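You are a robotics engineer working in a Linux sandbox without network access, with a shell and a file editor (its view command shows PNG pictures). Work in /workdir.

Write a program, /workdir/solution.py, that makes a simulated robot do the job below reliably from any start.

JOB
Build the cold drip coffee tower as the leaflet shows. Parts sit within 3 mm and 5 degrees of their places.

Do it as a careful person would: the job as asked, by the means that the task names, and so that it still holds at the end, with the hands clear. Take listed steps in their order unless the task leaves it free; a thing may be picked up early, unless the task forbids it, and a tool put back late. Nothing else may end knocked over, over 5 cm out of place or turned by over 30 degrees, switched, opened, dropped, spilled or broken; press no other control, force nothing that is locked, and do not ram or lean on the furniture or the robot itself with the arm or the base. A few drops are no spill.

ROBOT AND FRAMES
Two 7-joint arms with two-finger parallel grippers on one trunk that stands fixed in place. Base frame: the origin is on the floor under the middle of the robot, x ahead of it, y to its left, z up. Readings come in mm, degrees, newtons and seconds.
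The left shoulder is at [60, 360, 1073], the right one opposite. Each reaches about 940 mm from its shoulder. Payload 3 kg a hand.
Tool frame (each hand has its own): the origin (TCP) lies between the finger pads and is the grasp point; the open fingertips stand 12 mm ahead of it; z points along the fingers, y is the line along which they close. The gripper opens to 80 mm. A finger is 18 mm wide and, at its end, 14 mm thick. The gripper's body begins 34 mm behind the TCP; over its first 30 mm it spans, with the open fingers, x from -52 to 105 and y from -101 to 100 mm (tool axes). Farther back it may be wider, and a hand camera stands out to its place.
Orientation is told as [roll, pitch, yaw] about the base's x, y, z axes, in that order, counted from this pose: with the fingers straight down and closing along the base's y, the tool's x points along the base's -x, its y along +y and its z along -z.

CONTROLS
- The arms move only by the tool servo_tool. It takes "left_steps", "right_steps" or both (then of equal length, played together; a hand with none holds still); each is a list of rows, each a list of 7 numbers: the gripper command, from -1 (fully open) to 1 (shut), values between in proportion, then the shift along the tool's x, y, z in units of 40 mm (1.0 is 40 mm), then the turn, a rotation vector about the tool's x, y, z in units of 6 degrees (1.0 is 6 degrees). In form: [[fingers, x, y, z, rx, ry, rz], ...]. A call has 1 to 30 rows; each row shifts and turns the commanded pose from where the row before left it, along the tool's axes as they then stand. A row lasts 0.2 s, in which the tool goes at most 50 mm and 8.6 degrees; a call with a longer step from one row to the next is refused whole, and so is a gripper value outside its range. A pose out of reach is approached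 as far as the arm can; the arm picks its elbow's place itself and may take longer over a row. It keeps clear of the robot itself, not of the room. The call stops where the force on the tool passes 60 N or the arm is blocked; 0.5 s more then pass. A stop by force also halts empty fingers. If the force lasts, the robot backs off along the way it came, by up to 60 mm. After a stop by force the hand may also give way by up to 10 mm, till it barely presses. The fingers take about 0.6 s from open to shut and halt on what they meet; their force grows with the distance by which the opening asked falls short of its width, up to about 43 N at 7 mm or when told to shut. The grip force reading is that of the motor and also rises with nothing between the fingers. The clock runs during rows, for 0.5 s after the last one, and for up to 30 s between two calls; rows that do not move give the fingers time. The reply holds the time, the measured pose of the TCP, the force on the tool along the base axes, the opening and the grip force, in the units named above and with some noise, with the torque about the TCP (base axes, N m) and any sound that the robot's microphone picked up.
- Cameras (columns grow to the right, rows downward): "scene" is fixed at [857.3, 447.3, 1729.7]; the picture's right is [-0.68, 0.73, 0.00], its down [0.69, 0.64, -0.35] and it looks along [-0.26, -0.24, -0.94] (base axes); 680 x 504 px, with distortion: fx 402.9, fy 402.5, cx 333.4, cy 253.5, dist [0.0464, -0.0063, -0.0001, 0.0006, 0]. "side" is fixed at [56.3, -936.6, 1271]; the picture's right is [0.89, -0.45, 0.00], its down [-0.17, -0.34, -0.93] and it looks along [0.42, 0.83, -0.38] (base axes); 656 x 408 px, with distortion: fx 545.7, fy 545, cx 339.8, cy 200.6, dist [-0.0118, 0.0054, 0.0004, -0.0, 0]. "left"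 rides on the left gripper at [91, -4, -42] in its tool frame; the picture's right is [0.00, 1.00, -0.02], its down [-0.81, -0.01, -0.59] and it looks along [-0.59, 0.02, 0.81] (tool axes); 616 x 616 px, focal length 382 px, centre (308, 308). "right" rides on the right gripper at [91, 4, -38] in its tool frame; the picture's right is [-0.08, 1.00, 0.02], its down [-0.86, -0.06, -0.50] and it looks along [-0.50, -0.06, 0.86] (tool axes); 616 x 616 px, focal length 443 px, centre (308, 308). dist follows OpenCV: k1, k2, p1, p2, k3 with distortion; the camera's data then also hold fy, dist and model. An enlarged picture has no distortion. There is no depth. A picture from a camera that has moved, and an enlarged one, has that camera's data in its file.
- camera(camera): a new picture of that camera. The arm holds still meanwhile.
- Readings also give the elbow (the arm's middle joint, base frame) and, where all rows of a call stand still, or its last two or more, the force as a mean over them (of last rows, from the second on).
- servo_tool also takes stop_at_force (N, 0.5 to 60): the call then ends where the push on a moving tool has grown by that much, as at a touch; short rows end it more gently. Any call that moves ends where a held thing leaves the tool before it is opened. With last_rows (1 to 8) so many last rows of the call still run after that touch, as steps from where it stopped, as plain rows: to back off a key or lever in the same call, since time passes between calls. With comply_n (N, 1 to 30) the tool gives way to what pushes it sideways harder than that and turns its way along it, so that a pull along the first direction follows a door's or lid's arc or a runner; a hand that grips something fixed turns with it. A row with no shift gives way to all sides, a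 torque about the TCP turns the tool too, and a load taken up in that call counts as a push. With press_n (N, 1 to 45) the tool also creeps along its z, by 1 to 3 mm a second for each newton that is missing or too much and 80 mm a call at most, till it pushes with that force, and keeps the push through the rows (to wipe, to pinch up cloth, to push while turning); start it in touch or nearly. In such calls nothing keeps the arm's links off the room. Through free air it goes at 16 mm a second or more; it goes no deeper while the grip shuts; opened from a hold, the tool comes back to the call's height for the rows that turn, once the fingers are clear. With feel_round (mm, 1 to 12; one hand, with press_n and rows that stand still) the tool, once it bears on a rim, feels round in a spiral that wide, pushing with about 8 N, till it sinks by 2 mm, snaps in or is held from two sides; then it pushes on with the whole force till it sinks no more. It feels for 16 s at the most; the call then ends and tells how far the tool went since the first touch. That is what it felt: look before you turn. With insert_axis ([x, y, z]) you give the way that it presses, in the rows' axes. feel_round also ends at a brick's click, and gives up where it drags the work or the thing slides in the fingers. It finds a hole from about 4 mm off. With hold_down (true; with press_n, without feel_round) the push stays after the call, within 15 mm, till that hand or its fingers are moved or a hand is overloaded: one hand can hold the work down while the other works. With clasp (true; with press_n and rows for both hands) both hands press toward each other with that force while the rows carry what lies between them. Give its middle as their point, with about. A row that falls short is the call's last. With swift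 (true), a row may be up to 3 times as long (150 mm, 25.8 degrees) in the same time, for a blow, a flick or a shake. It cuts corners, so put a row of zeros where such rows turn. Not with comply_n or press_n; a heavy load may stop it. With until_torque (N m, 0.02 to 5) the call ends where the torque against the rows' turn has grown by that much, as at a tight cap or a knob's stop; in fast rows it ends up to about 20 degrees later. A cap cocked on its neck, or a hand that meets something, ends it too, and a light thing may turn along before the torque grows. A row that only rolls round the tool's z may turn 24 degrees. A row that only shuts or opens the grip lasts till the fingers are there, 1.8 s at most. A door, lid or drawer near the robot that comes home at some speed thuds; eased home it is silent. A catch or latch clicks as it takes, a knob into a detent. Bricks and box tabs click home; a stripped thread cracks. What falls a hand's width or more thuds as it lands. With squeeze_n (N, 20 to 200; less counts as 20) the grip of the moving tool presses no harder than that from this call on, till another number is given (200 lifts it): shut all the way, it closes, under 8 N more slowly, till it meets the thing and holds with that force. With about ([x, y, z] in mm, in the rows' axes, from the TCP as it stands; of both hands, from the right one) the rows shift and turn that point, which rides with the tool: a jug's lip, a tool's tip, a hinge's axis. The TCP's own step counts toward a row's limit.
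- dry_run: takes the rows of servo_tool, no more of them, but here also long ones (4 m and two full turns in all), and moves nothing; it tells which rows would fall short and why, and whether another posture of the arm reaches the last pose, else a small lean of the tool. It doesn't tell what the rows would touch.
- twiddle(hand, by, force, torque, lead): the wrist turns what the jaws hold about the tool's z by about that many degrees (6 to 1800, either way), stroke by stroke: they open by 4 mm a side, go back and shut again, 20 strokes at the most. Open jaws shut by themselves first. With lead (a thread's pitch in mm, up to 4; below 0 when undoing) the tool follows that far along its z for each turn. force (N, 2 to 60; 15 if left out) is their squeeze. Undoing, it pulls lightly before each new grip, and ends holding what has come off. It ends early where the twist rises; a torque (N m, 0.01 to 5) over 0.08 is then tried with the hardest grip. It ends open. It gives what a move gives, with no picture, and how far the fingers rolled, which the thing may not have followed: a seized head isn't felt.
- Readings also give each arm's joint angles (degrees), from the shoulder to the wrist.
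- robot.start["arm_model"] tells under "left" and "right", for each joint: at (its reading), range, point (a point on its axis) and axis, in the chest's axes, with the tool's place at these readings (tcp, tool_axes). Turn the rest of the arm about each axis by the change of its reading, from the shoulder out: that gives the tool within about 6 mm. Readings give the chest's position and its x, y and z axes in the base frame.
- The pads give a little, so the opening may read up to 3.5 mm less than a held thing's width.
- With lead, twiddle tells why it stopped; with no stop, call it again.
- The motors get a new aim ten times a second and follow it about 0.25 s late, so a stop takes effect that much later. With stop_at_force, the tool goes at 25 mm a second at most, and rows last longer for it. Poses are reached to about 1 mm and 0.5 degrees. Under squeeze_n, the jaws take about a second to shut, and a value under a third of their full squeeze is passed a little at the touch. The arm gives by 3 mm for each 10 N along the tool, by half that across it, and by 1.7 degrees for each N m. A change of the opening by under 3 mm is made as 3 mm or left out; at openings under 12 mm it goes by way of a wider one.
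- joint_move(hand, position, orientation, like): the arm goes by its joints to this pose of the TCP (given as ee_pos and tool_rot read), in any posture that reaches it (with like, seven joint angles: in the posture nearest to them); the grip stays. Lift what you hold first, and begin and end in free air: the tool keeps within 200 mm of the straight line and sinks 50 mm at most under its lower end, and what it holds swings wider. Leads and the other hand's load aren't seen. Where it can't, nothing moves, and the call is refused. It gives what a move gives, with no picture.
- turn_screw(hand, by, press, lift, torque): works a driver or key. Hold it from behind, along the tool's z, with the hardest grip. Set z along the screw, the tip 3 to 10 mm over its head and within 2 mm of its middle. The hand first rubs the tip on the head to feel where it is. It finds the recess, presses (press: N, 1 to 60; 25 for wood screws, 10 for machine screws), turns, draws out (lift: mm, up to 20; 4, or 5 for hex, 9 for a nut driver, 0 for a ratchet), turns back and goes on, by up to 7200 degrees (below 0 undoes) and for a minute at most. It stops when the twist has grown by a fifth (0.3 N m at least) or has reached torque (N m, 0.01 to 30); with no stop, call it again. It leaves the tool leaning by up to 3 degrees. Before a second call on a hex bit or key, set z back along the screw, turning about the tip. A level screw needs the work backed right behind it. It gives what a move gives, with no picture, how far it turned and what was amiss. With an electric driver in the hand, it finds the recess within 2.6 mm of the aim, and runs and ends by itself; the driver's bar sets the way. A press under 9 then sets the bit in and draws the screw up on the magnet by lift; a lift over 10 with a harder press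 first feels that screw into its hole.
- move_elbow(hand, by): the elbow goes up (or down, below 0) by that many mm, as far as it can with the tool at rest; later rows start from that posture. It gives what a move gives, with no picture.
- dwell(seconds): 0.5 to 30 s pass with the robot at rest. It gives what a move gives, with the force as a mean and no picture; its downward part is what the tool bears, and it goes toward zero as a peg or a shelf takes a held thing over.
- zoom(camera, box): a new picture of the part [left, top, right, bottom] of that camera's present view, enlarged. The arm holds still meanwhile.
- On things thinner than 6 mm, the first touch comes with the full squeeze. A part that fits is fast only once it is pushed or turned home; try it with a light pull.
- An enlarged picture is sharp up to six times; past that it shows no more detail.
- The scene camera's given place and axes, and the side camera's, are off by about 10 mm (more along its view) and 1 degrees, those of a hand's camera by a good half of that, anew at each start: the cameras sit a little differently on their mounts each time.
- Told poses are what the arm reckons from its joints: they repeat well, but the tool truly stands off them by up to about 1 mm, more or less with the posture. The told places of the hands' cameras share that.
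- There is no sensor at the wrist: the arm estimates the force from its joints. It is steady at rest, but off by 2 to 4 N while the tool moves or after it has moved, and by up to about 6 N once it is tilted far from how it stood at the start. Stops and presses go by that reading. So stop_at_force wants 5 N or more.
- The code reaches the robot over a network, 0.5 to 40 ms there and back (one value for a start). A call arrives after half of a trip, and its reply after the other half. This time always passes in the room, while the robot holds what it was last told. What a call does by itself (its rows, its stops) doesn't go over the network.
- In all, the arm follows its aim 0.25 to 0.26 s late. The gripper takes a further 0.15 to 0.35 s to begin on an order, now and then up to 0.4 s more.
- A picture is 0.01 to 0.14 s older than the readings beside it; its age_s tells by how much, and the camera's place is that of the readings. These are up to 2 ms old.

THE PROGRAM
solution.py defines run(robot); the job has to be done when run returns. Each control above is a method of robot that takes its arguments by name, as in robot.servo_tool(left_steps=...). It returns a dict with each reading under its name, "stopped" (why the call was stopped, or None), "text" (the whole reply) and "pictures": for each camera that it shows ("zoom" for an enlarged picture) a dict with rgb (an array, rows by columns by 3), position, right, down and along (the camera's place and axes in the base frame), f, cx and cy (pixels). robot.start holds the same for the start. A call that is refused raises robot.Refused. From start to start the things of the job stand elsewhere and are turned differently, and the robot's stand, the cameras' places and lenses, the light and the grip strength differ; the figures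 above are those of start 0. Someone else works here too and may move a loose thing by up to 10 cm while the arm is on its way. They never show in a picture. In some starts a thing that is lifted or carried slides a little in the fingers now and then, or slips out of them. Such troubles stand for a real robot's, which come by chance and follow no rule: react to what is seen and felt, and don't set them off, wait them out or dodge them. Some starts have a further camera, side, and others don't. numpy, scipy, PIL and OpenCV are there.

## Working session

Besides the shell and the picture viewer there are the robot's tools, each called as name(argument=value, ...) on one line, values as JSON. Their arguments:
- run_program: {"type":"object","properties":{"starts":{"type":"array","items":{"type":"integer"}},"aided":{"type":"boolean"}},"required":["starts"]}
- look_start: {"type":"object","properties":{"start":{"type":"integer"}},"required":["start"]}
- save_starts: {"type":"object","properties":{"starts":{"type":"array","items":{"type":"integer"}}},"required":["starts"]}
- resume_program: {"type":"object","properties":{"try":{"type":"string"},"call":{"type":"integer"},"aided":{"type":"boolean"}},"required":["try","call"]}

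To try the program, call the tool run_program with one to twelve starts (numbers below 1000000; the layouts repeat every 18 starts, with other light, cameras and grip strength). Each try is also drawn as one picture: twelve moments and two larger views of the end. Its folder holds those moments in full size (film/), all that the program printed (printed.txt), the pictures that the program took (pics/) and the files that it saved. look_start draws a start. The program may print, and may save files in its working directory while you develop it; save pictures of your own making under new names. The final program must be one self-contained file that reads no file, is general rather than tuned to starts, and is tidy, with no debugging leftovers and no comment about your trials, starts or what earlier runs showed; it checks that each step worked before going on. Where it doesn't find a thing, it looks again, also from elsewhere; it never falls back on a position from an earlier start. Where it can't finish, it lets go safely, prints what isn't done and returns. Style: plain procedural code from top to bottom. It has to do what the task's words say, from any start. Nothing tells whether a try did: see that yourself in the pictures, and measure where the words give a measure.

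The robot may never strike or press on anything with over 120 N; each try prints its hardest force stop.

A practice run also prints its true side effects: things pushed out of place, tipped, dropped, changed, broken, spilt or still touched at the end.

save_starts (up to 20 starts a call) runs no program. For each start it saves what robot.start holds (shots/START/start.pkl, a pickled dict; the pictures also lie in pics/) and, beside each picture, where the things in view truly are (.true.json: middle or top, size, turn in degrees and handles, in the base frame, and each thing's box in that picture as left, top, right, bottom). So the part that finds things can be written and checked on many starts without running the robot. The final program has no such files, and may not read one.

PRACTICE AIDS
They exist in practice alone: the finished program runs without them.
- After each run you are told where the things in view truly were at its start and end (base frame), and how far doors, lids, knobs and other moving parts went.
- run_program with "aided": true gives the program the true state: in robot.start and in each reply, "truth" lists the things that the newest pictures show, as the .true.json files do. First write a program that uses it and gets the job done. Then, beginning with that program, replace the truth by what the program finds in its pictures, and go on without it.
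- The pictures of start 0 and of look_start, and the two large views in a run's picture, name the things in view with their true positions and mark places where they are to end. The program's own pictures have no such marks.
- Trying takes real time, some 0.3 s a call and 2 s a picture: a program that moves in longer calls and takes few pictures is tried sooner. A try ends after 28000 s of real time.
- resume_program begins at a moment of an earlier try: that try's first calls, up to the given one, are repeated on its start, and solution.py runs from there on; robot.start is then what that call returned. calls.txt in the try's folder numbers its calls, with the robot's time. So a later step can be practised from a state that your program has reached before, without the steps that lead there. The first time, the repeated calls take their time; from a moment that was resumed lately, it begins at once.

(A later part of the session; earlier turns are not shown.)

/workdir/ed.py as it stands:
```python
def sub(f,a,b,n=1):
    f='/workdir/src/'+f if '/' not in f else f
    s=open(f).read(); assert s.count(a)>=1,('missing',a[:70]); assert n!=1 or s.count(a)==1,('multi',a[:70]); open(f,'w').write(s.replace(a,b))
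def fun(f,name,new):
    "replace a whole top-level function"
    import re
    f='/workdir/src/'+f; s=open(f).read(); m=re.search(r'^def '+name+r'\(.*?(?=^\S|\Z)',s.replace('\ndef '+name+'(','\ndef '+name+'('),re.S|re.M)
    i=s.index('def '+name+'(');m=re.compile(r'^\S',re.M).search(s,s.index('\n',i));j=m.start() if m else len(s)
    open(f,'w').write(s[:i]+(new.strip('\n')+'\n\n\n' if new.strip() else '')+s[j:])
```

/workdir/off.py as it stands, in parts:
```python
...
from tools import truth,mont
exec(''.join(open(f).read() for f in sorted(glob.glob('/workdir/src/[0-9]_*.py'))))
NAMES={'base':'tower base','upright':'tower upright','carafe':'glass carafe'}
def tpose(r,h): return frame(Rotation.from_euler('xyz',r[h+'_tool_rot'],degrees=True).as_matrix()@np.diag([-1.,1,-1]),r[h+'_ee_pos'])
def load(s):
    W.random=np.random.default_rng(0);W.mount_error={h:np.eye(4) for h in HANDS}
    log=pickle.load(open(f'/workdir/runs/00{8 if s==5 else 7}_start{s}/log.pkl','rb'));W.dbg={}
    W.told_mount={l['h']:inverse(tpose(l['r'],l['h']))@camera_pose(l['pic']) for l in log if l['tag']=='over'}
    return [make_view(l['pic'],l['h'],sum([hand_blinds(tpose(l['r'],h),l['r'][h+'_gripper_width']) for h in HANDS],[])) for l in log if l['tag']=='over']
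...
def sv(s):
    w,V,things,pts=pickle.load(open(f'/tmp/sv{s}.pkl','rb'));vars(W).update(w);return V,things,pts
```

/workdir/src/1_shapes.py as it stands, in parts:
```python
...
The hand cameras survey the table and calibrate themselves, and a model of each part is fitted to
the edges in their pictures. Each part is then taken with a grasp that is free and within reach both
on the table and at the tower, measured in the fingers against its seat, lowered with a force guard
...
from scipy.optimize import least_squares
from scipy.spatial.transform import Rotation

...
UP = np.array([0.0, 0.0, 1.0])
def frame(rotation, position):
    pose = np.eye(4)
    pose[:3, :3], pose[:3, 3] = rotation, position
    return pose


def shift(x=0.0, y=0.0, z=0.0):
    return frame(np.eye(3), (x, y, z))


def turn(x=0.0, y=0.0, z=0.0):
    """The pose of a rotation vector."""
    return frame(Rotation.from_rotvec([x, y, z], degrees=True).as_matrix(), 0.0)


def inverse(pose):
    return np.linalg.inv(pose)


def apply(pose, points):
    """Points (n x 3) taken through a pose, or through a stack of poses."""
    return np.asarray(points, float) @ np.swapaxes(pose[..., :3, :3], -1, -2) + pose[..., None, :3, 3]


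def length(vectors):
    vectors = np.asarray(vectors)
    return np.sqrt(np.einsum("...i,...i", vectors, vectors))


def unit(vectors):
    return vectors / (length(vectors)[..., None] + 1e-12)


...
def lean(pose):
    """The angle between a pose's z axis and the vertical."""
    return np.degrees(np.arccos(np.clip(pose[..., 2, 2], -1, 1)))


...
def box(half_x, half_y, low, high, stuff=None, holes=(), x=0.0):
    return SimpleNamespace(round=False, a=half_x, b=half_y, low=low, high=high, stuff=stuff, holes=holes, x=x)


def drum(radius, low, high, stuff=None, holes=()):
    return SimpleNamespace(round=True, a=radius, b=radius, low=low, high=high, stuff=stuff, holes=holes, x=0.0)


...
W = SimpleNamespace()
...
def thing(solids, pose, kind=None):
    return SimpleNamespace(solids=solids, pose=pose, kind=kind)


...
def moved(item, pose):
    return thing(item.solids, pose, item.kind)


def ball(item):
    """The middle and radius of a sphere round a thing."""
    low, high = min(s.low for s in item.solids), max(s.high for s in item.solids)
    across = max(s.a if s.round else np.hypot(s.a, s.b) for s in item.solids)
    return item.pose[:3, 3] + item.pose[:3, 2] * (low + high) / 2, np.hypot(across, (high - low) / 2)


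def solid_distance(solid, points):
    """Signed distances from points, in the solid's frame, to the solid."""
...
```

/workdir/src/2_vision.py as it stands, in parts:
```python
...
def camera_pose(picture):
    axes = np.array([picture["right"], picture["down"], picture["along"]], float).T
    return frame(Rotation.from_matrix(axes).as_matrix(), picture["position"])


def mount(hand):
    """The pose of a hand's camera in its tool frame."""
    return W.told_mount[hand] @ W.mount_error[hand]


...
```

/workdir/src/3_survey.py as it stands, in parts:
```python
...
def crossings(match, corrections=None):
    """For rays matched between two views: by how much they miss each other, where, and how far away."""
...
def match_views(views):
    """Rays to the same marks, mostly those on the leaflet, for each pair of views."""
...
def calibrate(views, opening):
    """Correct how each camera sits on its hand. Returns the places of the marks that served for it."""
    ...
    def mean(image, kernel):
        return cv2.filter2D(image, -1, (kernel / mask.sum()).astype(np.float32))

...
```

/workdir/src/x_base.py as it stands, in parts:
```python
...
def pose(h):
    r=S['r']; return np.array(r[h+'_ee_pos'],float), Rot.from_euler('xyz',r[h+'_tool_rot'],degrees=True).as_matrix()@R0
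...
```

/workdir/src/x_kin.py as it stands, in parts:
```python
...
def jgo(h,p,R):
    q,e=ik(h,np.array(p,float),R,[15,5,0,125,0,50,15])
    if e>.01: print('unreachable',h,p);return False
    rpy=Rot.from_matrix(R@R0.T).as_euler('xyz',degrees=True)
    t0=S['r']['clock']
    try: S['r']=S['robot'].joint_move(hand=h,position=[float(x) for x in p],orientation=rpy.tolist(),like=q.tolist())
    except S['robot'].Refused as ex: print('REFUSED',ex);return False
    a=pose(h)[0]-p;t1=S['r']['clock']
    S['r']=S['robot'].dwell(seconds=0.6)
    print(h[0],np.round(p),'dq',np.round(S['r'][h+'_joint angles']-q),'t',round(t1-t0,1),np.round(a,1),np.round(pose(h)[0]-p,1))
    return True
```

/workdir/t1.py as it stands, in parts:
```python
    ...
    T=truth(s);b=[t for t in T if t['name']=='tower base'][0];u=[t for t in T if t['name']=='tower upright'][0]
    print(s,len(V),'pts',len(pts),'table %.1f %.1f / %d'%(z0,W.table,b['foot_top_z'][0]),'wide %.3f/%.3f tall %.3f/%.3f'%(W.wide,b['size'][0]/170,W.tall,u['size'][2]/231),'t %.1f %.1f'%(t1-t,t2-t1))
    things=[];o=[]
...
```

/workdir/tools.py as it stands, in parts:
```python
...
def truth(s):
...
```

```bash
cd /workdir && cat > src/4_arms.py <<'EOF'
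# ---------------------------------------------------------------------------------------------
# The arms: reach, room and routes
# ---------------------------------------------------------------------------------------------

DOWN = frame(np.diag([-1.0, 1.0, -1.0]), 0.0)
EASY_POSTURE = np.array([10.0, 10.0, 0.0, 110.0, 0.0, 60.0, -45.0])
EASY_RANGE = np.array([110.0, 100.0, 90.0, 110.0, 160.0, 130.0, 260.0])
ROOMY = 40.0


def other(hand):
    return HANDS[1 - HANDS.index(hand)]


def tool_now(hand):
    rotation = Rotation.from_euler("xyz", W.reply[hand + "_tool_rot"], degrees=True).as_matrix()
    return frame(rotation, W.reply[hand + "_ee_pos"]) @ DOWN


def angles_now(hand):
    return np.array(W.reply[hand + "_joint angles"], float)


def forward(hand, angles):
    """Tool poses, joint places and joint axes for rows of joint angles."""
    arm, count = W.arms[hand], len(angles)
    poses, points, axes = np.tile(arm.chest, (count, 1, 1)), np.empty((count, 7, 3)), np.empty((count, 7, 3))
    for joint, (point, axis) in enumerate(zip(arm.points, arm.axes)):
        points[:, joint], axes[:, joint] = poses[:, :3, :3] @ point + poses[:, :3, 3], poses[:, :3, :3] @ axis
        turned = Rotation.from_rotvec(np.outer(angles[:, joint] - arm.at[joint], axis), degrees=True)
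        poses[:, :3, :3] = poses[:, :3, :3] @ turned.as_matrix()
        poses[:, :3, 3] = points[:, joint] - poses[:, :3, :3] @ point
    return poses @ arm.tool, points, axes


def strain(hand, angles):
    """How awkward postures are: far from the easy one, or near a joint's limit."""
    spare = np.minimum(angles - W.arms[hand].low, W.arms[hand].high - angles)
    return (((angles - EASY_POSTURE) / EASY_RANGE) ** 2 + np.maximum(1 - spare / 15, 0) ** 2).sum(axis=-1)


def pose_keys(poses, strains):
    return np.c_[(poses[:, :3, 3] - 200 * poses[:, :3, 2]) / 250, poses[:, :3, 2], 0.6 * poses[:, :3, 0], 0.3 * strains]


def learn_arm(hand, start):
    """Read an arm's model and draw a stock of postures from which to solve for poses."""
    model = start["arm_model"][hand]
    low, high = np.array(model["range"], float).T + [[8], [-8]]
    low[3] = 38.0
    arm = W.arms[hand] = SimpleNamespace(
        at=model["at"], low=low, high=high, points=np.array(model["point"]), axes=unit(np.array(model["axis"])),
        tool=frame(Rotation.from_matrix(np.transpose(model["tool_axes"])).as_matrix(), model["tcp"]),
        chest=frame(np.transpose(start["chest axes"]), start["chest position"]))
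    stock = W.random.uniform(np.maximum(low, EASY_POSTURE - EASY_RANGE), np.minimum(high, EASY_POSTURE + EASY_RANGE),
                             (120000, 7))
    poses = forward(hand, stock)[0]
    ahead = poses[:, 0, 3] > 300
    arm.stock, arm.index = stock[ahead], cKDTree(pose_keys(poses[ahead], strain(hand, stock[ahead])))


def solve(hand, tools, angles, ease=0.0):
    """Joint angles for tool poses, found from the given ones, and their strain (inf if out of reach)."""
    arm = W.arms[hand]
    for step in range(14 if ease else 7):
        poses, points, axes = forward(hand, angles)
        error = np.c_[(tools[:, :3, 3] - poses[:, :3, 3]) / 250,
                      np.cross(poses[:, :3, :3], tools[:, :3, :3], axis=1).sum(axis=2) / 2]
        slopes = np.concatenate([np.cross(axes, poses[:, None, :3, 3] - points) / 250, axes], axis=2)
        inward = np.clip(angles, arm.low + 15, arm.high - 15) - angles
        drift = np.radians(ease * (step < 9) * (inward + (EASY_POSTURE - angles) * (70 / EASY_RANGE) ** 2))
        needed = error[..., None] - slopes.swapaxes(1, 2) @ drift[..., None]
        change = (slopes @ np.linalg.solve(slopes.swapaxes(1, 2) @ slopes + 0.002 * np.eye(6), needed))[..., 0] + drift
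        change /= np.maximum(1, abs(change).max(axis=1, keepdims=True) / 0.5)
        angles = np.clip(angles + np.degrees(change), arm.low, arm.high)
    return angles, np.where(length(error) < 0.003, strain(hand, angles), np.inf)


def postures(hand, tools, count):
    """For each tool pose, so many solutions in a row, with their strain."""
    nearest = W.arms[hand].index.query(pose_keys(tools, np.zeros(len(tools))), count)[1]
    return solve(hand, np.repeat(tools, count, axis=0), W.arms[hand].stock[nearest.ravel()], ease=0.6)


def finger_things(side, opening):
    base = turn(z=90 - 90 * side) @ shift(y=opening / 2)
    return [thing([box(8.75, 7, -6, 12)], base @ shift(y=7)),
            thing([box(9.5, 4.5, -23, 0)], base @ shift(y=10, z=-5) @ turn(x=32)),
            thing([box(10.5, 7.5, -39, -24)], base @ shift(y=18.5))]


def wrist_things(hand):
    """A hand without its fingers, in its tool frame. The camera comes last."""
    return [thing([box(20, 100, -62, -34), box(30, 100, -102, -54), box(13.5, 18, -80, -43, x=-38.5),
                   drum(80, -150, -100), drum(46, -290, -100)], np.eye(4)),
            thing([box(32, 8, -8, 8)], shift(58, 0, -84) @ turn(y=-18)),
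            thing([box(19, 17, -40, 3)], shift(*W.told_mount[hand][:3, 3]))]


def spheres_in(items):
    """Spheres that fill things, as rows of x, y, z and radius."""
    rows = []
    for item, solid in ((item, solid) for item in items for solid in item.solids):
        half = np.array([solid.a, solid.b, (solid.high - solid.low) / 2])
        free, spacing = half - half.min(), max(half.min(), 8.0)
        grid = np.array(list(itertools.product(*(np.linspace(-f, f, int(2 * f / spacing + 1.9)) for f in free))))
        if solid.round:
            grid[:, :2] *= np.minimum(1, free[0] / (length(grid[:, :2]) + 1e-9))[:, None]
        centres = apply(item.pose, grid + (solid.x, 0, solid.low + half[2]))
        rows.append(np.c_[centres, np.full(len(grid), half.min())])
    return np.vstack(rows)


def carried(poses, spheres):
    """Spheres taken along to each of a stack of poses."""
    return np.dstack([apply(poses, spheres[:, :3]), np.tile(spheres[:, 3], (len(poses), 1))])


def hand_spheres(hand, tools, openings):
    """Spheres that fill a hand's body, and others that fill its fingers, at each tool pose."""
    fingers = []
    for side in (-1, 1):
        fingers.append(carried(tools, spheres_in(finger_things(side, 0.0))))
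        fingers[-1][..., :3] += (side * np.reshape(openings, (-1, 1)) / 2 * tools[:, :3, 1])[:, None]
    return carried(tools, spheres_in(wrist_things(hand))), np.hstack(fingers)


def arm_spheres(points, axes):
    """Spheres round the arm from the elbow to the wrist, for each posture."""
    elbow, wrist, across = points[:, 3], points[:, 4], axes[:, 5]
    back = axes[:, 4] * np.sign(((elbow - wrist) * axes[:, 4]).sum(axis=1, keepdims=True))
    spheres = [(points[:, 2], 70), (elbow, 100), *((wrist + far * back, 60) for far in (0, 75, 150, 225, 300))]
    spheres += [(wrist + far * back + side * out * across, size)
                for side in (-1, 1) for far, out, size in ((0, 70, 55), (75, 80, 40), (150, 65, 40))]
    return np.stack([np.c_[centres, np.full(len(centres), size)] for centres, size in spheres], axis=1)


def robot_things(hand, tool, angles, opening):
    """An arm and its hand as things. The camera comes last."""
    links = [thing([drum(0.9 * size, -0.9 * size, 0.9 * size)], shift(*centre))
             for *centre, size in arm_spheres(*forward(hand, angles[None])[1:])[0]]
    own = finger_things(-1, opening) + finger_things(1, opening) + wrist_things(hand)
    return links + [moved(item, tool @ item.pose) for item in own]


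def robot_now(hand):
    return robot_things(hand, tool_now(hand), angles_now(hand), W.reply[hand + "_gripper_width"])


def gaps(spheres, items):
    """For each row of spheres, the least distance to the things, up to ROOMY."""
    flat = spheres.reshape(-1, 4)
    least, low, high = np.full(len(flat), ROOMY), flat.min(axis=0), flat.max(axis=0)
    for item in items:
        middle, radius = ball(item)
        if length(middle - np.clip(middle, low[:3], high[:3])) < radius + high[3] + ROOMY:
            near = np.flatnonzero(length(flat[:, :3] - middle) < radius + flat[:, 3] + least)
            local = (flat[near, :3] - item.pose[:3, 3]) @ item.pose[:3, :3]
            for solid in item.solids if len(near) else ():
                least[near] = np.minimum(least[near], solid_distance(solid, local) - flat[near, 3])
    return least.reshape(len(spheres), -1).min(axis=1)


def heights(spheres):
    """For each row of spheres, the least height over the table."""
    return (spheres[..., 2] - spheres[..., 3]).min(axis=1) - W.table


def tightness(gap, least):
    """The cost of a gap: endless below the least that will do, and fading as it widens."""
    return np.where(gap < least, np.inf, 14 / (np.clip(gap, least, ROOMY) - least + 3) - 14 / (ROOMY - least + 3))


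def trespass(spheres):
    """The cost of reaching into room that the survey did not show to be empty."""
    cells = (spheres[..., :3] - W.room.corner) / W.room.cell
    spare = ndimage.map_coordinates(W.room.spare, np.moveaxis(cells, -1, 0), order=1, mode="nearest") - spheres[..., 3]
    return np.maximum(15 - spare.min(axis=1), 0) / 10


def judge_paths(hand, paths, openings, obstacles):
    """The cost of each short path of tool poses (inf if blocked or out of reach) and the joint angles at its end."""
    costs, ends = np.zeros(len(paths)), np.zeros((len(paths), 7))
    shoulder = apply(W.arms[hand].chest, W.arms[hand].points[:1])
    costs[(length(paths[..., :3, 3] - 207 * paths[..., :3, 2] - shoulder) > 806).any(axis=1)] = np.inf
    for tools in paths.swapaxes(0, 1):
        live = np.flatnonzero(np.isfinite(costs))
        if not len(live):
            return costs, ends
        body, fingers = hand_spheres(hand, tools[live], openings[live])
        gap = np.minimum(gaps(np.hstack([body, fingers]), obstacles), heights(body) - 3)
        costs[live] = np.maximum(costs[live], tightness(np.where(heights(fingers) > 0, gap, 0), 0.5) + trespass(body))
    angles, worst = postures(hand, paths[live, 0], 3)
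    for tools in paths[live].swapaxes(0, 1):
        before = angles
        angles, strains = solve(hand, np.repeat(tools, 3, axis=0), angles)
        links = arm_spheres(*forward(hand, angles)[1:])
        cramp = tightness(np.minimum(gaps(links, obstacles), heights(links)), 5) + trespass(links)
        worst = np.maximum(worst, strains + cramp + (abs(angles - before).max(axis=1) / 30) ** 2)
    best = 3 * np.arange(len(live)) + worst.reshape(-1, 3).argmin(axis=1)
    costs[live], ends[live] = costs[live] + worst[best], angles[best]
    return costs, ends


def judge_postures(hand, angles, obstacles):
    """The cost of passing through postures with what the hand holds."""
    tools, points, axes = forward(hand, angles)
    spheres, cost = [*hand_spheres(hand, tools, W.reply[hand + "_gripper_width"]), arm_spheres(points, axes)], 0.0
    if hand in W.held:
        item, poses = W.items[W.held[hand].name], tools @ inverse(W.held[hand].pose)
        spheres.append(carried(poses, spheres_in([moved(item, np.eye(4))])))
        cost = (lean(poses) / (12 if item.kind == "grounds glass" else 45)) ** 2 * item.solids[0].round
    spheres = np.hstack(spheres)
    return cost + 3 * tightness(np.minimum(gaps(spheres, obstacles), heights(spheres)), 3) + trespass(spheres)


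def find_route(hand, goal, obstacles):
    """Postures through which the arm gets to the goal posture in straight, free moves, or None."""
    ends = np.array([angles_now(hand), goal])
    shares = W.random.uniform(-0.15, 1.15, (150, 1)).clip(0, 1)
    between = ends[0] + shares * (ends[1] - ends[0])
    tools, (start, end) = forward(hand, between)[0], forward(hand, ends)[0]
    tools[:, :3, 3] = start[:3, 3] + shares * (end[:3, 3] - start[:3, 3])
    tools[:, :3, 3] += W.random.normal((-70, 0, 100), (70, 80, 80), (150, 3)) * W.random.uniform(0.2, 1.6, (150, 1))
    if hand in W.held and W.items[W.held[hand].name].solids[0].round:
        upright = Rotation.from_rotvec(np.cross((tools @ inverse(W.held[hand].pose))[:, :3, 2], UP))
        tools[:, :3, :3] = upright.as_matrix() @ tools[:, :3, :3]
    nodes = np.vstack([ends, solve(hand, tools, between)[0]])
    risks = judge_postures(hand, nodes, obstacles)
    given = min(risks[:2].max(), 8.0)
    risks = np.r_[0, 0, np.maximum(risks[2:] - given / 2, 0)]
    spans = length((nodes[:, None] - nodes) * (1, 1, 1, 1, 0.6, 0.6, 0.4))
    costs, checked = 0.4 + spans / 100 + np.maximum.outer(risks, risks), set()
    while len(checked) < 300:
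        previous = dijkstra(costs, indices=1, return_predecessors=True)[1]
        if previous[0] < 0:
            return None
        route = [0]
        while route[-1] != 1:
            route.append(previous[route[-1]])
        legs = [leg for leg in zip(route, route[1:]) if frozenset(leg) not in checked]
        if not legs:
            return nodes[route[1:]]
        for a, b in legs:
            steps = np.linspace(nodes[a], nodes[b], int(spans[a, b] / 2.5) + 3)
            risk = judge_postures(hand, steps, obstacles)
            own = max(min(risk[k], 8.0) * (node < 2) for k, node in ((0, a), (-1, b)))
            costs[a, b] = costs[b, a] = max(costs[a, b], 0.4 + spans[a, b] / 100 * (1 + risk[1:-1].mean())
                                            + 2 * max(risk[1:-1].max() - own, 0))
            checked.add(frozenset((a, b)))
    return None


EOF
cat > /tmp/e.py <<'EOF'
import sys;sys.path.insert(0,'/workdir')
from ed import *
sub('1_shapes.py','from scipy.spatial.transform','from scipy.sparse.csgraph import dijkstra\nfrom scipy.spatial import cKDTree\nfrom scipy.spatial.transform')
EOF
python3 /tmp/e.py
cat > t2.py <<'EOF'
from off import *
for s in map(int,sys.argv[1:]):
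    V=load(s);st=pickle.load(open(f'shots/{s}/start.pkl','rb'));W.arms={}
    t=time.time()
    for h in HANDS: learn_arm(h,st)
    log=[l for l in pickle.load(open(f'/workdir/runs/00{8 if s==5 else 7}_start{s}/log.pkl','rb')) if l['tag']=='over']
    calibrate(V,dict(left=80.1,right=80.1));M=match_views(V)
    P0=[v.pose for v in V];Q=[np.array(l['r'][l['h']+'_joint angles']) for l in log]
    def setp(x):
        for v,p,q in zip(V,P0,Q):
            y=x.reshape(2,-1)[HANDS.index(v.hand)]
            a,b=forward(v.hand,np.array([q,q+y[3:10]]))[0]
            v.pose=b@inverse(a)@p@inverse(mount(v.hand))@turn(*y[:3])@mount(v.hand)
    for w in (1000,10,3):
        def res(x):
            setp(x);return np.concatenate([crossings(m)[0] for m in M]+[np.tile(x.reshape(2,-1)[:,3:].ravel()*w/10,100)])
        r=least_squares(res,np.zeros(20),loss='cauchy',f_scale=.4,max_nfev=20);setp(r.x)
        o=[crossings(m)[0] for m in M]
        print(s,w,r.x.round(2).tolist(),'med %.2f'%np.median(abs(np.concatenate(o))),'pair rms %.2f'%np.sqrt(np.mean([np.median(a)**2 for a in o if len(a)>40])))
        if w==1000: continue
        VV,things,_=sv(s)
        for a,b in zip(VV,V): a.pose=b.pose
        T=truth(s);o=[]
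        for it in things[:5]:
            r=fit(VV,[it],[t for t in things if t is not it],[2,2,2,0,0,1,.01,.01 if it.kind=='upright' else 0])
            c=ball(r.items[0])[0];o.append(min([c-t['centre'] for t in T if t['name']==NAMES.get(it.kind,it.kind)],key=length).round(1).tolist())
        print('    ',o)
EOF
export OMP_NUM_THREADS=1; (python3 t2.py 12 3 0 > /tmp/a.txt &  python3 t2.py 14 6 11 > /tmp/b.txt; wait); cat /tmp/a.txt /tmp/b.txt
```

```text
12 1000 [0.0, 0.0, -0.0, 0.0, -0.0, 0.0, -0.0, -0.0, -0.0, 0.0, -0.0, -0.0, 0.0, 0.0, 0.0, 0.0, 0.0, 0.0, 0.0, -0.0] med 0.66 pair rms 0.47
12 10 [-0.1, 0.11, 0.09, -0.03, 0.08, 0.02, -0.13, -0.04, -0.08, 0.0, -0.09, -0.07, 0.21, 0.0, -0.03, 0.04, 0.02, -0.04, 0.01, 0.0] med 0.51 pair rms 0.24
     [[-0.5, 0.4, 1.0], [-1.6, 1.0, 1.3], [-1.6, 0.1, 1.7], [0.4, -0.1, 0.5], [-0.2, 0.4, 0.3]]
12 3 [-0.08, 0.13, 0.15, -0.13, 0.37, 0.15, -0.32, 0.01, -0.09, 0.01, -0.09, -0.07, 0.22, -0.13, 0.07, 0.1, 0.03, -0.05, 0.0, -0.0] med 0.50 pair rms 0.18
     [[-0.4, -0.6, -0.6], [-1.0, 0.2, -0.8], [-1.3, -0.9, 0.1], [0.7, -1.2, -1.4], [-0.3, -0.6, -1.0]]
3 1000 [0.0, 0.0, -0.0, -0.0, 0.0, -0.0, 0.0, -0.0, 0.0, -0.0, 0.0, 0.0, -0.0, -0.0, -0.0, -0.0, -0.0, -0.0, 0.0, 0.0] med 0.53 pair rms 0.36
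3 10 [-0.0, -0.0, -0.04, 0.11, 0.07, -0.07, 0.07, -0.05, -0.13, -0.0, 0.02, 0.06, -0.06, -0.04, -0.03, -0.03, 0.06, 0.04, 0.0, 0.0] med 0.44 pair rms 0.19
     [[-0.3, 1.3, -0.2], [-0.5, 1.2, 0.1], [0.5, 1.4, 1.1], [-0.5, 0.5, -0.5], [0.1, 1.1, -0.2]]
3 3 [-0.02, 0.01, -0.05, 0.14, 0.07, -0.09, 0.16, -0.04, -0.24, -0.03, 0.02, 0.07, -0.06, -0.07, -0.03, -0.02, 0.09, 0.04, -0.01, 0.0] med 0.44 pair rms 0.18
     [[-0.4, 1.1, -0.5], [-0.3, 1.1, -0.5], [0.6, 1.2, 0.7], [-0.3, 0.3, -1.0], [0.1, 0.9, -0.6]]
0 1000 [-0.0, -0.0, 0.0, -0.0, 0.0, -0.0, 0.0, -0.0, 0.0, -0.0, -0.0, 0.0, 0.01, -0.0, 0.0, -0.0, 0.0, -0.0, 0.0, -0.0] med 0.46 pair rms 0.30
0 10 [-0.01, 0.01, 0.07, 0.03, 0.04, -0.07, 0.01, 0.03, -0.06, -0.0, 0.05, 0.07, -0.06, -0.04, -0.0, -0.02, 0.03, -0.04, -0.04, 0.0] med 0.37 pair rms 0.09
     [[-0.4, 0.0, -0.3], [0.1, -0.0, -0.6], [-1.2, -0.5, 0.6], [0.3, 0.2, -0.2], [0.0, 0.2, -0.3]]
0 3 [-0.02, 0.01, 0.08, 0.08, 0.07, -0.09, 0.02, 0.03, -0.07, -0.0, 0.03, 0.07, -0.02, -0.06, -0.01, 0.0, 0.07, -0.04, -0.03, -0.0] med 0.36 pair rms 0.08
     [[-0.6, -0.2, -0.5], [0.0, -0.2, -0.8], [-1.3, -0.8, 0.3], [0.3, -0.2, -0.6], [-0.2, 0.0, -0.6]]
14 1000 [-0.0, 0.0, 0.0, -0.0, -0.0, -0.0, 0.0, -0.0, 0.0, -0.0, 0.0, 0.0, -0.0, -0.0, 0.0, -0.0, 0.0, -0.0, 0.0, 0.0] med 0.82 pair rms 1.09
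14 10 [-0.05, 0.25, -0.33, 0.22, 0.0, -0.25, 0.04, -0.37, -0.08, 0.0, -0.01, -0.02, -0.11, -0.01, 0.05, 0.02, -0.04, 0.02, 0.04, 0.0] med 0.38 pair rms 0.14
     [[-0.1, 0.4, -0.2], [-0.3, -0.5, -0.4], [-1.9, 0.2, 0.7], [-0.1, 0.3, -1.0], [-0.3, 0.9, -0.7]]
14 3 [-0.05, 0.24, -0.33, 0.34, -0.01, -0.37, 0.02, -0.36, -0.04, 0.01, -0.01, -0.02, -0.13, -0.02, 0.06, 0.03, -0.06, 0.02, 0.06, 0.02] med 0.38 pair rms 0.13
     [[-0.1, 0.5, -0.1], [-0.3, -0.4, -0.2], [-2.0, 0.3, 0.9], [-0.2, 0.4, -0.8], [-0.5, 1.0, -0.4]]
6 1000 [0.0, -0.0, -0.0, -0.0, 0.0, -0.0, 0.0, -0.0, 0.0, 0.0, 0.0, -0.01, -0.01, -0.0, 0.0, -0.0, 0.0, -0.0, 0.0, 0.0] med 0.44 pair rms 0.33
6 10 [0.01, 0.02, -0.01, 0.02, -0.06, -0.05, 0.08, -0.01, 0.06, -0.0, 0.08, 0.05, -0.17, 0.01, 0.02, -0.03, -0.02, 0.03, 0.01, -0.0] med 0.31 pair rms 0.08
     [[-0.4, -0.1, 1.1], [-0.9, -1.4, 0.2], [0.6, -1.3, -0.0], [0.1, -0.6, 0.3], [0.7, 0.3, -0.7]]
6 3 [0.0, 0.01, -0.02, 0.03, -0.1, -0.07, 0.07, -0.01, 0.08, -0.01, 0.09, 0.05, -0.2, 0.03, 0.01, -0.06, -0.04, 0.04, 0.01, -0.0] med 0.31 pair rms 0.07
     [[-0.3, -0.1, 1.6], [-0.8, -1.3, 0.6], [0.7, -1.2, 0.5], [0.1, -0.5, 0.7], [0.8, 0.4, -0.2]]
11 1000 [0.0, 0.0, -0.0, 0.0, -0.0, 0.0, -0.0, 0.0, -0.0, -0.0, 0.0, 0.0, 0.0, 0.0, 0.0, 0.0, 0.0, 0.0, -0.0, -0.0] med 0.43 pair rms 0.22
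11 10 [-0.02, -0.02, 0.07, -0.02, 0.06, 0.02, 0.01, 0.05, 0.02, 0.0, -0.08, -0.06, 0.12, 0.01, 0.02, 0.03, 0.06, 0.04, 0.04, -0.0] med 0.37 pair rms 0.11
     [[-0.4, 1.1, -0.0], [-1.5, 1.3, -0.7], [-1.5, 0.5, 1.3], [-0.9, 1.1, -0.8], [0.2, 1.1, -0.8]]
11 3 [-0.02, -0.02, 0.07, -0.02, 0.09, 0.03, -0.0, 0.05, 0.02, -0.0, -0.09, -0.06, 0.14, -0.0, 0.03, 0.04, 0.07, 0.04, 0.05, -0.0] med 0.37 pair rms 0.11
     [[-0.6, 1.0, -0.4], [-1.6, 1.2, -1.0], [-1.6, 0.4, 1.0], [-1.1, 1.0, -1.0], [0.1, 1.0, -1.1]]
```

```bash
cd /workdir && python3 - <<'EOF'
import pickle,numpy as np
L=pickle.load(open('runs/008_start5/log.pkl','rb'))
from off import *
for l in L[5:6]+L[12:13]:
    print({k:(np.round(v,3) if k!='rgb' else v.shape) for k,v in l['pic'].items() if not isinstance(v,str)}); print((inverse(tpose(l['r'],l['h']))@camera_pose(l['pic'])).round(4))
st=pickle.load(open('shots/5/start.pkl','rb'));print((inverse(tpose(st,'left'))@camera_pose(st['pictures']['left'])).round(4))
print(L[5]['r']['left_tool_rot'],L[5]['r']['left_ee_pos'],list(L[5]['r']))
for s in range(18):
    T=truth(s);K=[t for t in T if t['name'] not in('leaflet','door lever','door') and 'size' in t]
    kit=[t for t in K if t['name'] in list(NAMES.values())+list(SHAPES)]
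    lf=[t for t in T if t['name']=='leaflet']
    print(s,[(t['size'],t['yaw']) for t in lf],[(t['name'][:9],[int(x) for x in t['centre'][:2]],int(t['foot_top_z'][1]-kit[0]['foot_top_z'][0]),min((int(length(np.subtract(t['centre'],k['centre'])[:2])),k['name'][-6:]) for k in kit)) for t in K if t not in kit and t['name']!='knock rod'])
EOF
```

```text
{'position': array([ 554. ,    7.5, 1125.7]), 'right': array([-0.746,  0.586, -0.316]), 'down': array([0.391, 0.77 , 0.504]), 'along': array([ 0.539,  0.253, -0.804]), 'f': np.float64(399.7), 'cx': np.float64(308.0), 'cy': np.float64(308.0), 'age_s': np.float64(0.086), 'rgb': (616, 616, 3)}
[[-5.25000e-02 -8.54100e-01 -5.17500e-01  8.90973e+01]
 [ 9.98200e-01 -6.00000e-02 -2.30000e-03  1.76200e+00]
 [-2.91000e-02 -5.16700e-01  8.55700e-01 -4.75459e+01]
 [ 0.00000e+00  0.00000e+00  0.00000e+00  1.00000e+00]]
{'position': array([ 470.9,  201. , 1039.5]), 'right': array([0.049, 0.998, 0.031]), 'down': array([ 0.855, -0.058,  0.515]), 'along': array([ 0.516,  0.001, -0.856]), 'f': np.float64(593.3), 'cx': np.float64(299.8), 'cy': np.float64(160.3), 'age_s': np.float64(0.081), 'rgb': (616, 616, 3)}
[[-5.26000e-02 -8.54900e-01 -5.16100e-01  8.91953e+01]
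 [ 9.98200e-01 -5.95000e-02 -3.30000e-03  1.67650e+00]
 [-2.79000e-02 -5.15400e-01  8.56500e-01 -4.72944e+01]
 [ 0.00000e+00  0.00000e+00  0.00000e+00  1.00000e+00]]
[[-5.290e-02 -8.548e-01 -5.162e-01  8.920e+01]
 [ 9.982e-01 -5.940e-02 -3.800e-03  2.000e+00]
 [-2.740e-02 -5.155e-01  8.565e-01 -4.730e+01]
 [ 0.000e+00  0.000e+00  0.000e+00  1.000e+00]]
[-20.1, 0.1, 55.0] [619.8, 70.1, 1081.5] ['stopped', 'text', 'clock', 'left_ee_pos', 'left_tool_rot', 'left_ft_force', 'left_mean force', 'left_torque', 'left_gripper_width', 'left_gripper_force', 'left_joint angles', 'left_elbow', 'right_ee_pos', 'right_tool_rot', 'right_ft_force', 'right_mean force', 'right_torque', 'right_gripper_width', 'right_gripper_force', 'right_joint angles', 'right_elbow', 'chest position', 'chest axes']
0 [([420.0, 189.0, 268.0], -88.0)] [('knock box', [745, -355], 107, (251, 'screen'))]
1 [] [('knock box', [822, -375], 130, (237, 'nk lid'))]
2 [] [('knock box', [834, -460], 92, (205, 'r tank')), ('tumbler', [899, 466], 96, (216, 'pright'))]
3 [] [('knock box', [849, -556], 136, (192, 'nk lid'))]
4 [] [('knock box', [714, -388], 32, (209, 'nk lid'))]
5 [] []
6 [] []
7 [] []
8 [] []
9 [] []
10 [] [('knock box', [779, -447], 63, (250, 'carafe'))]
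11 [] []
12 [] []
13 [] []
14 [] [('washing-u', [608, -418], 210, (225, ' glass'))]
15 [] [('spray bot', [923, -65], 280, (177, ' valve')), ('knock box', [794, -273], 65, (236, 'nk lid'))]
16 [] []
17 [] []
```

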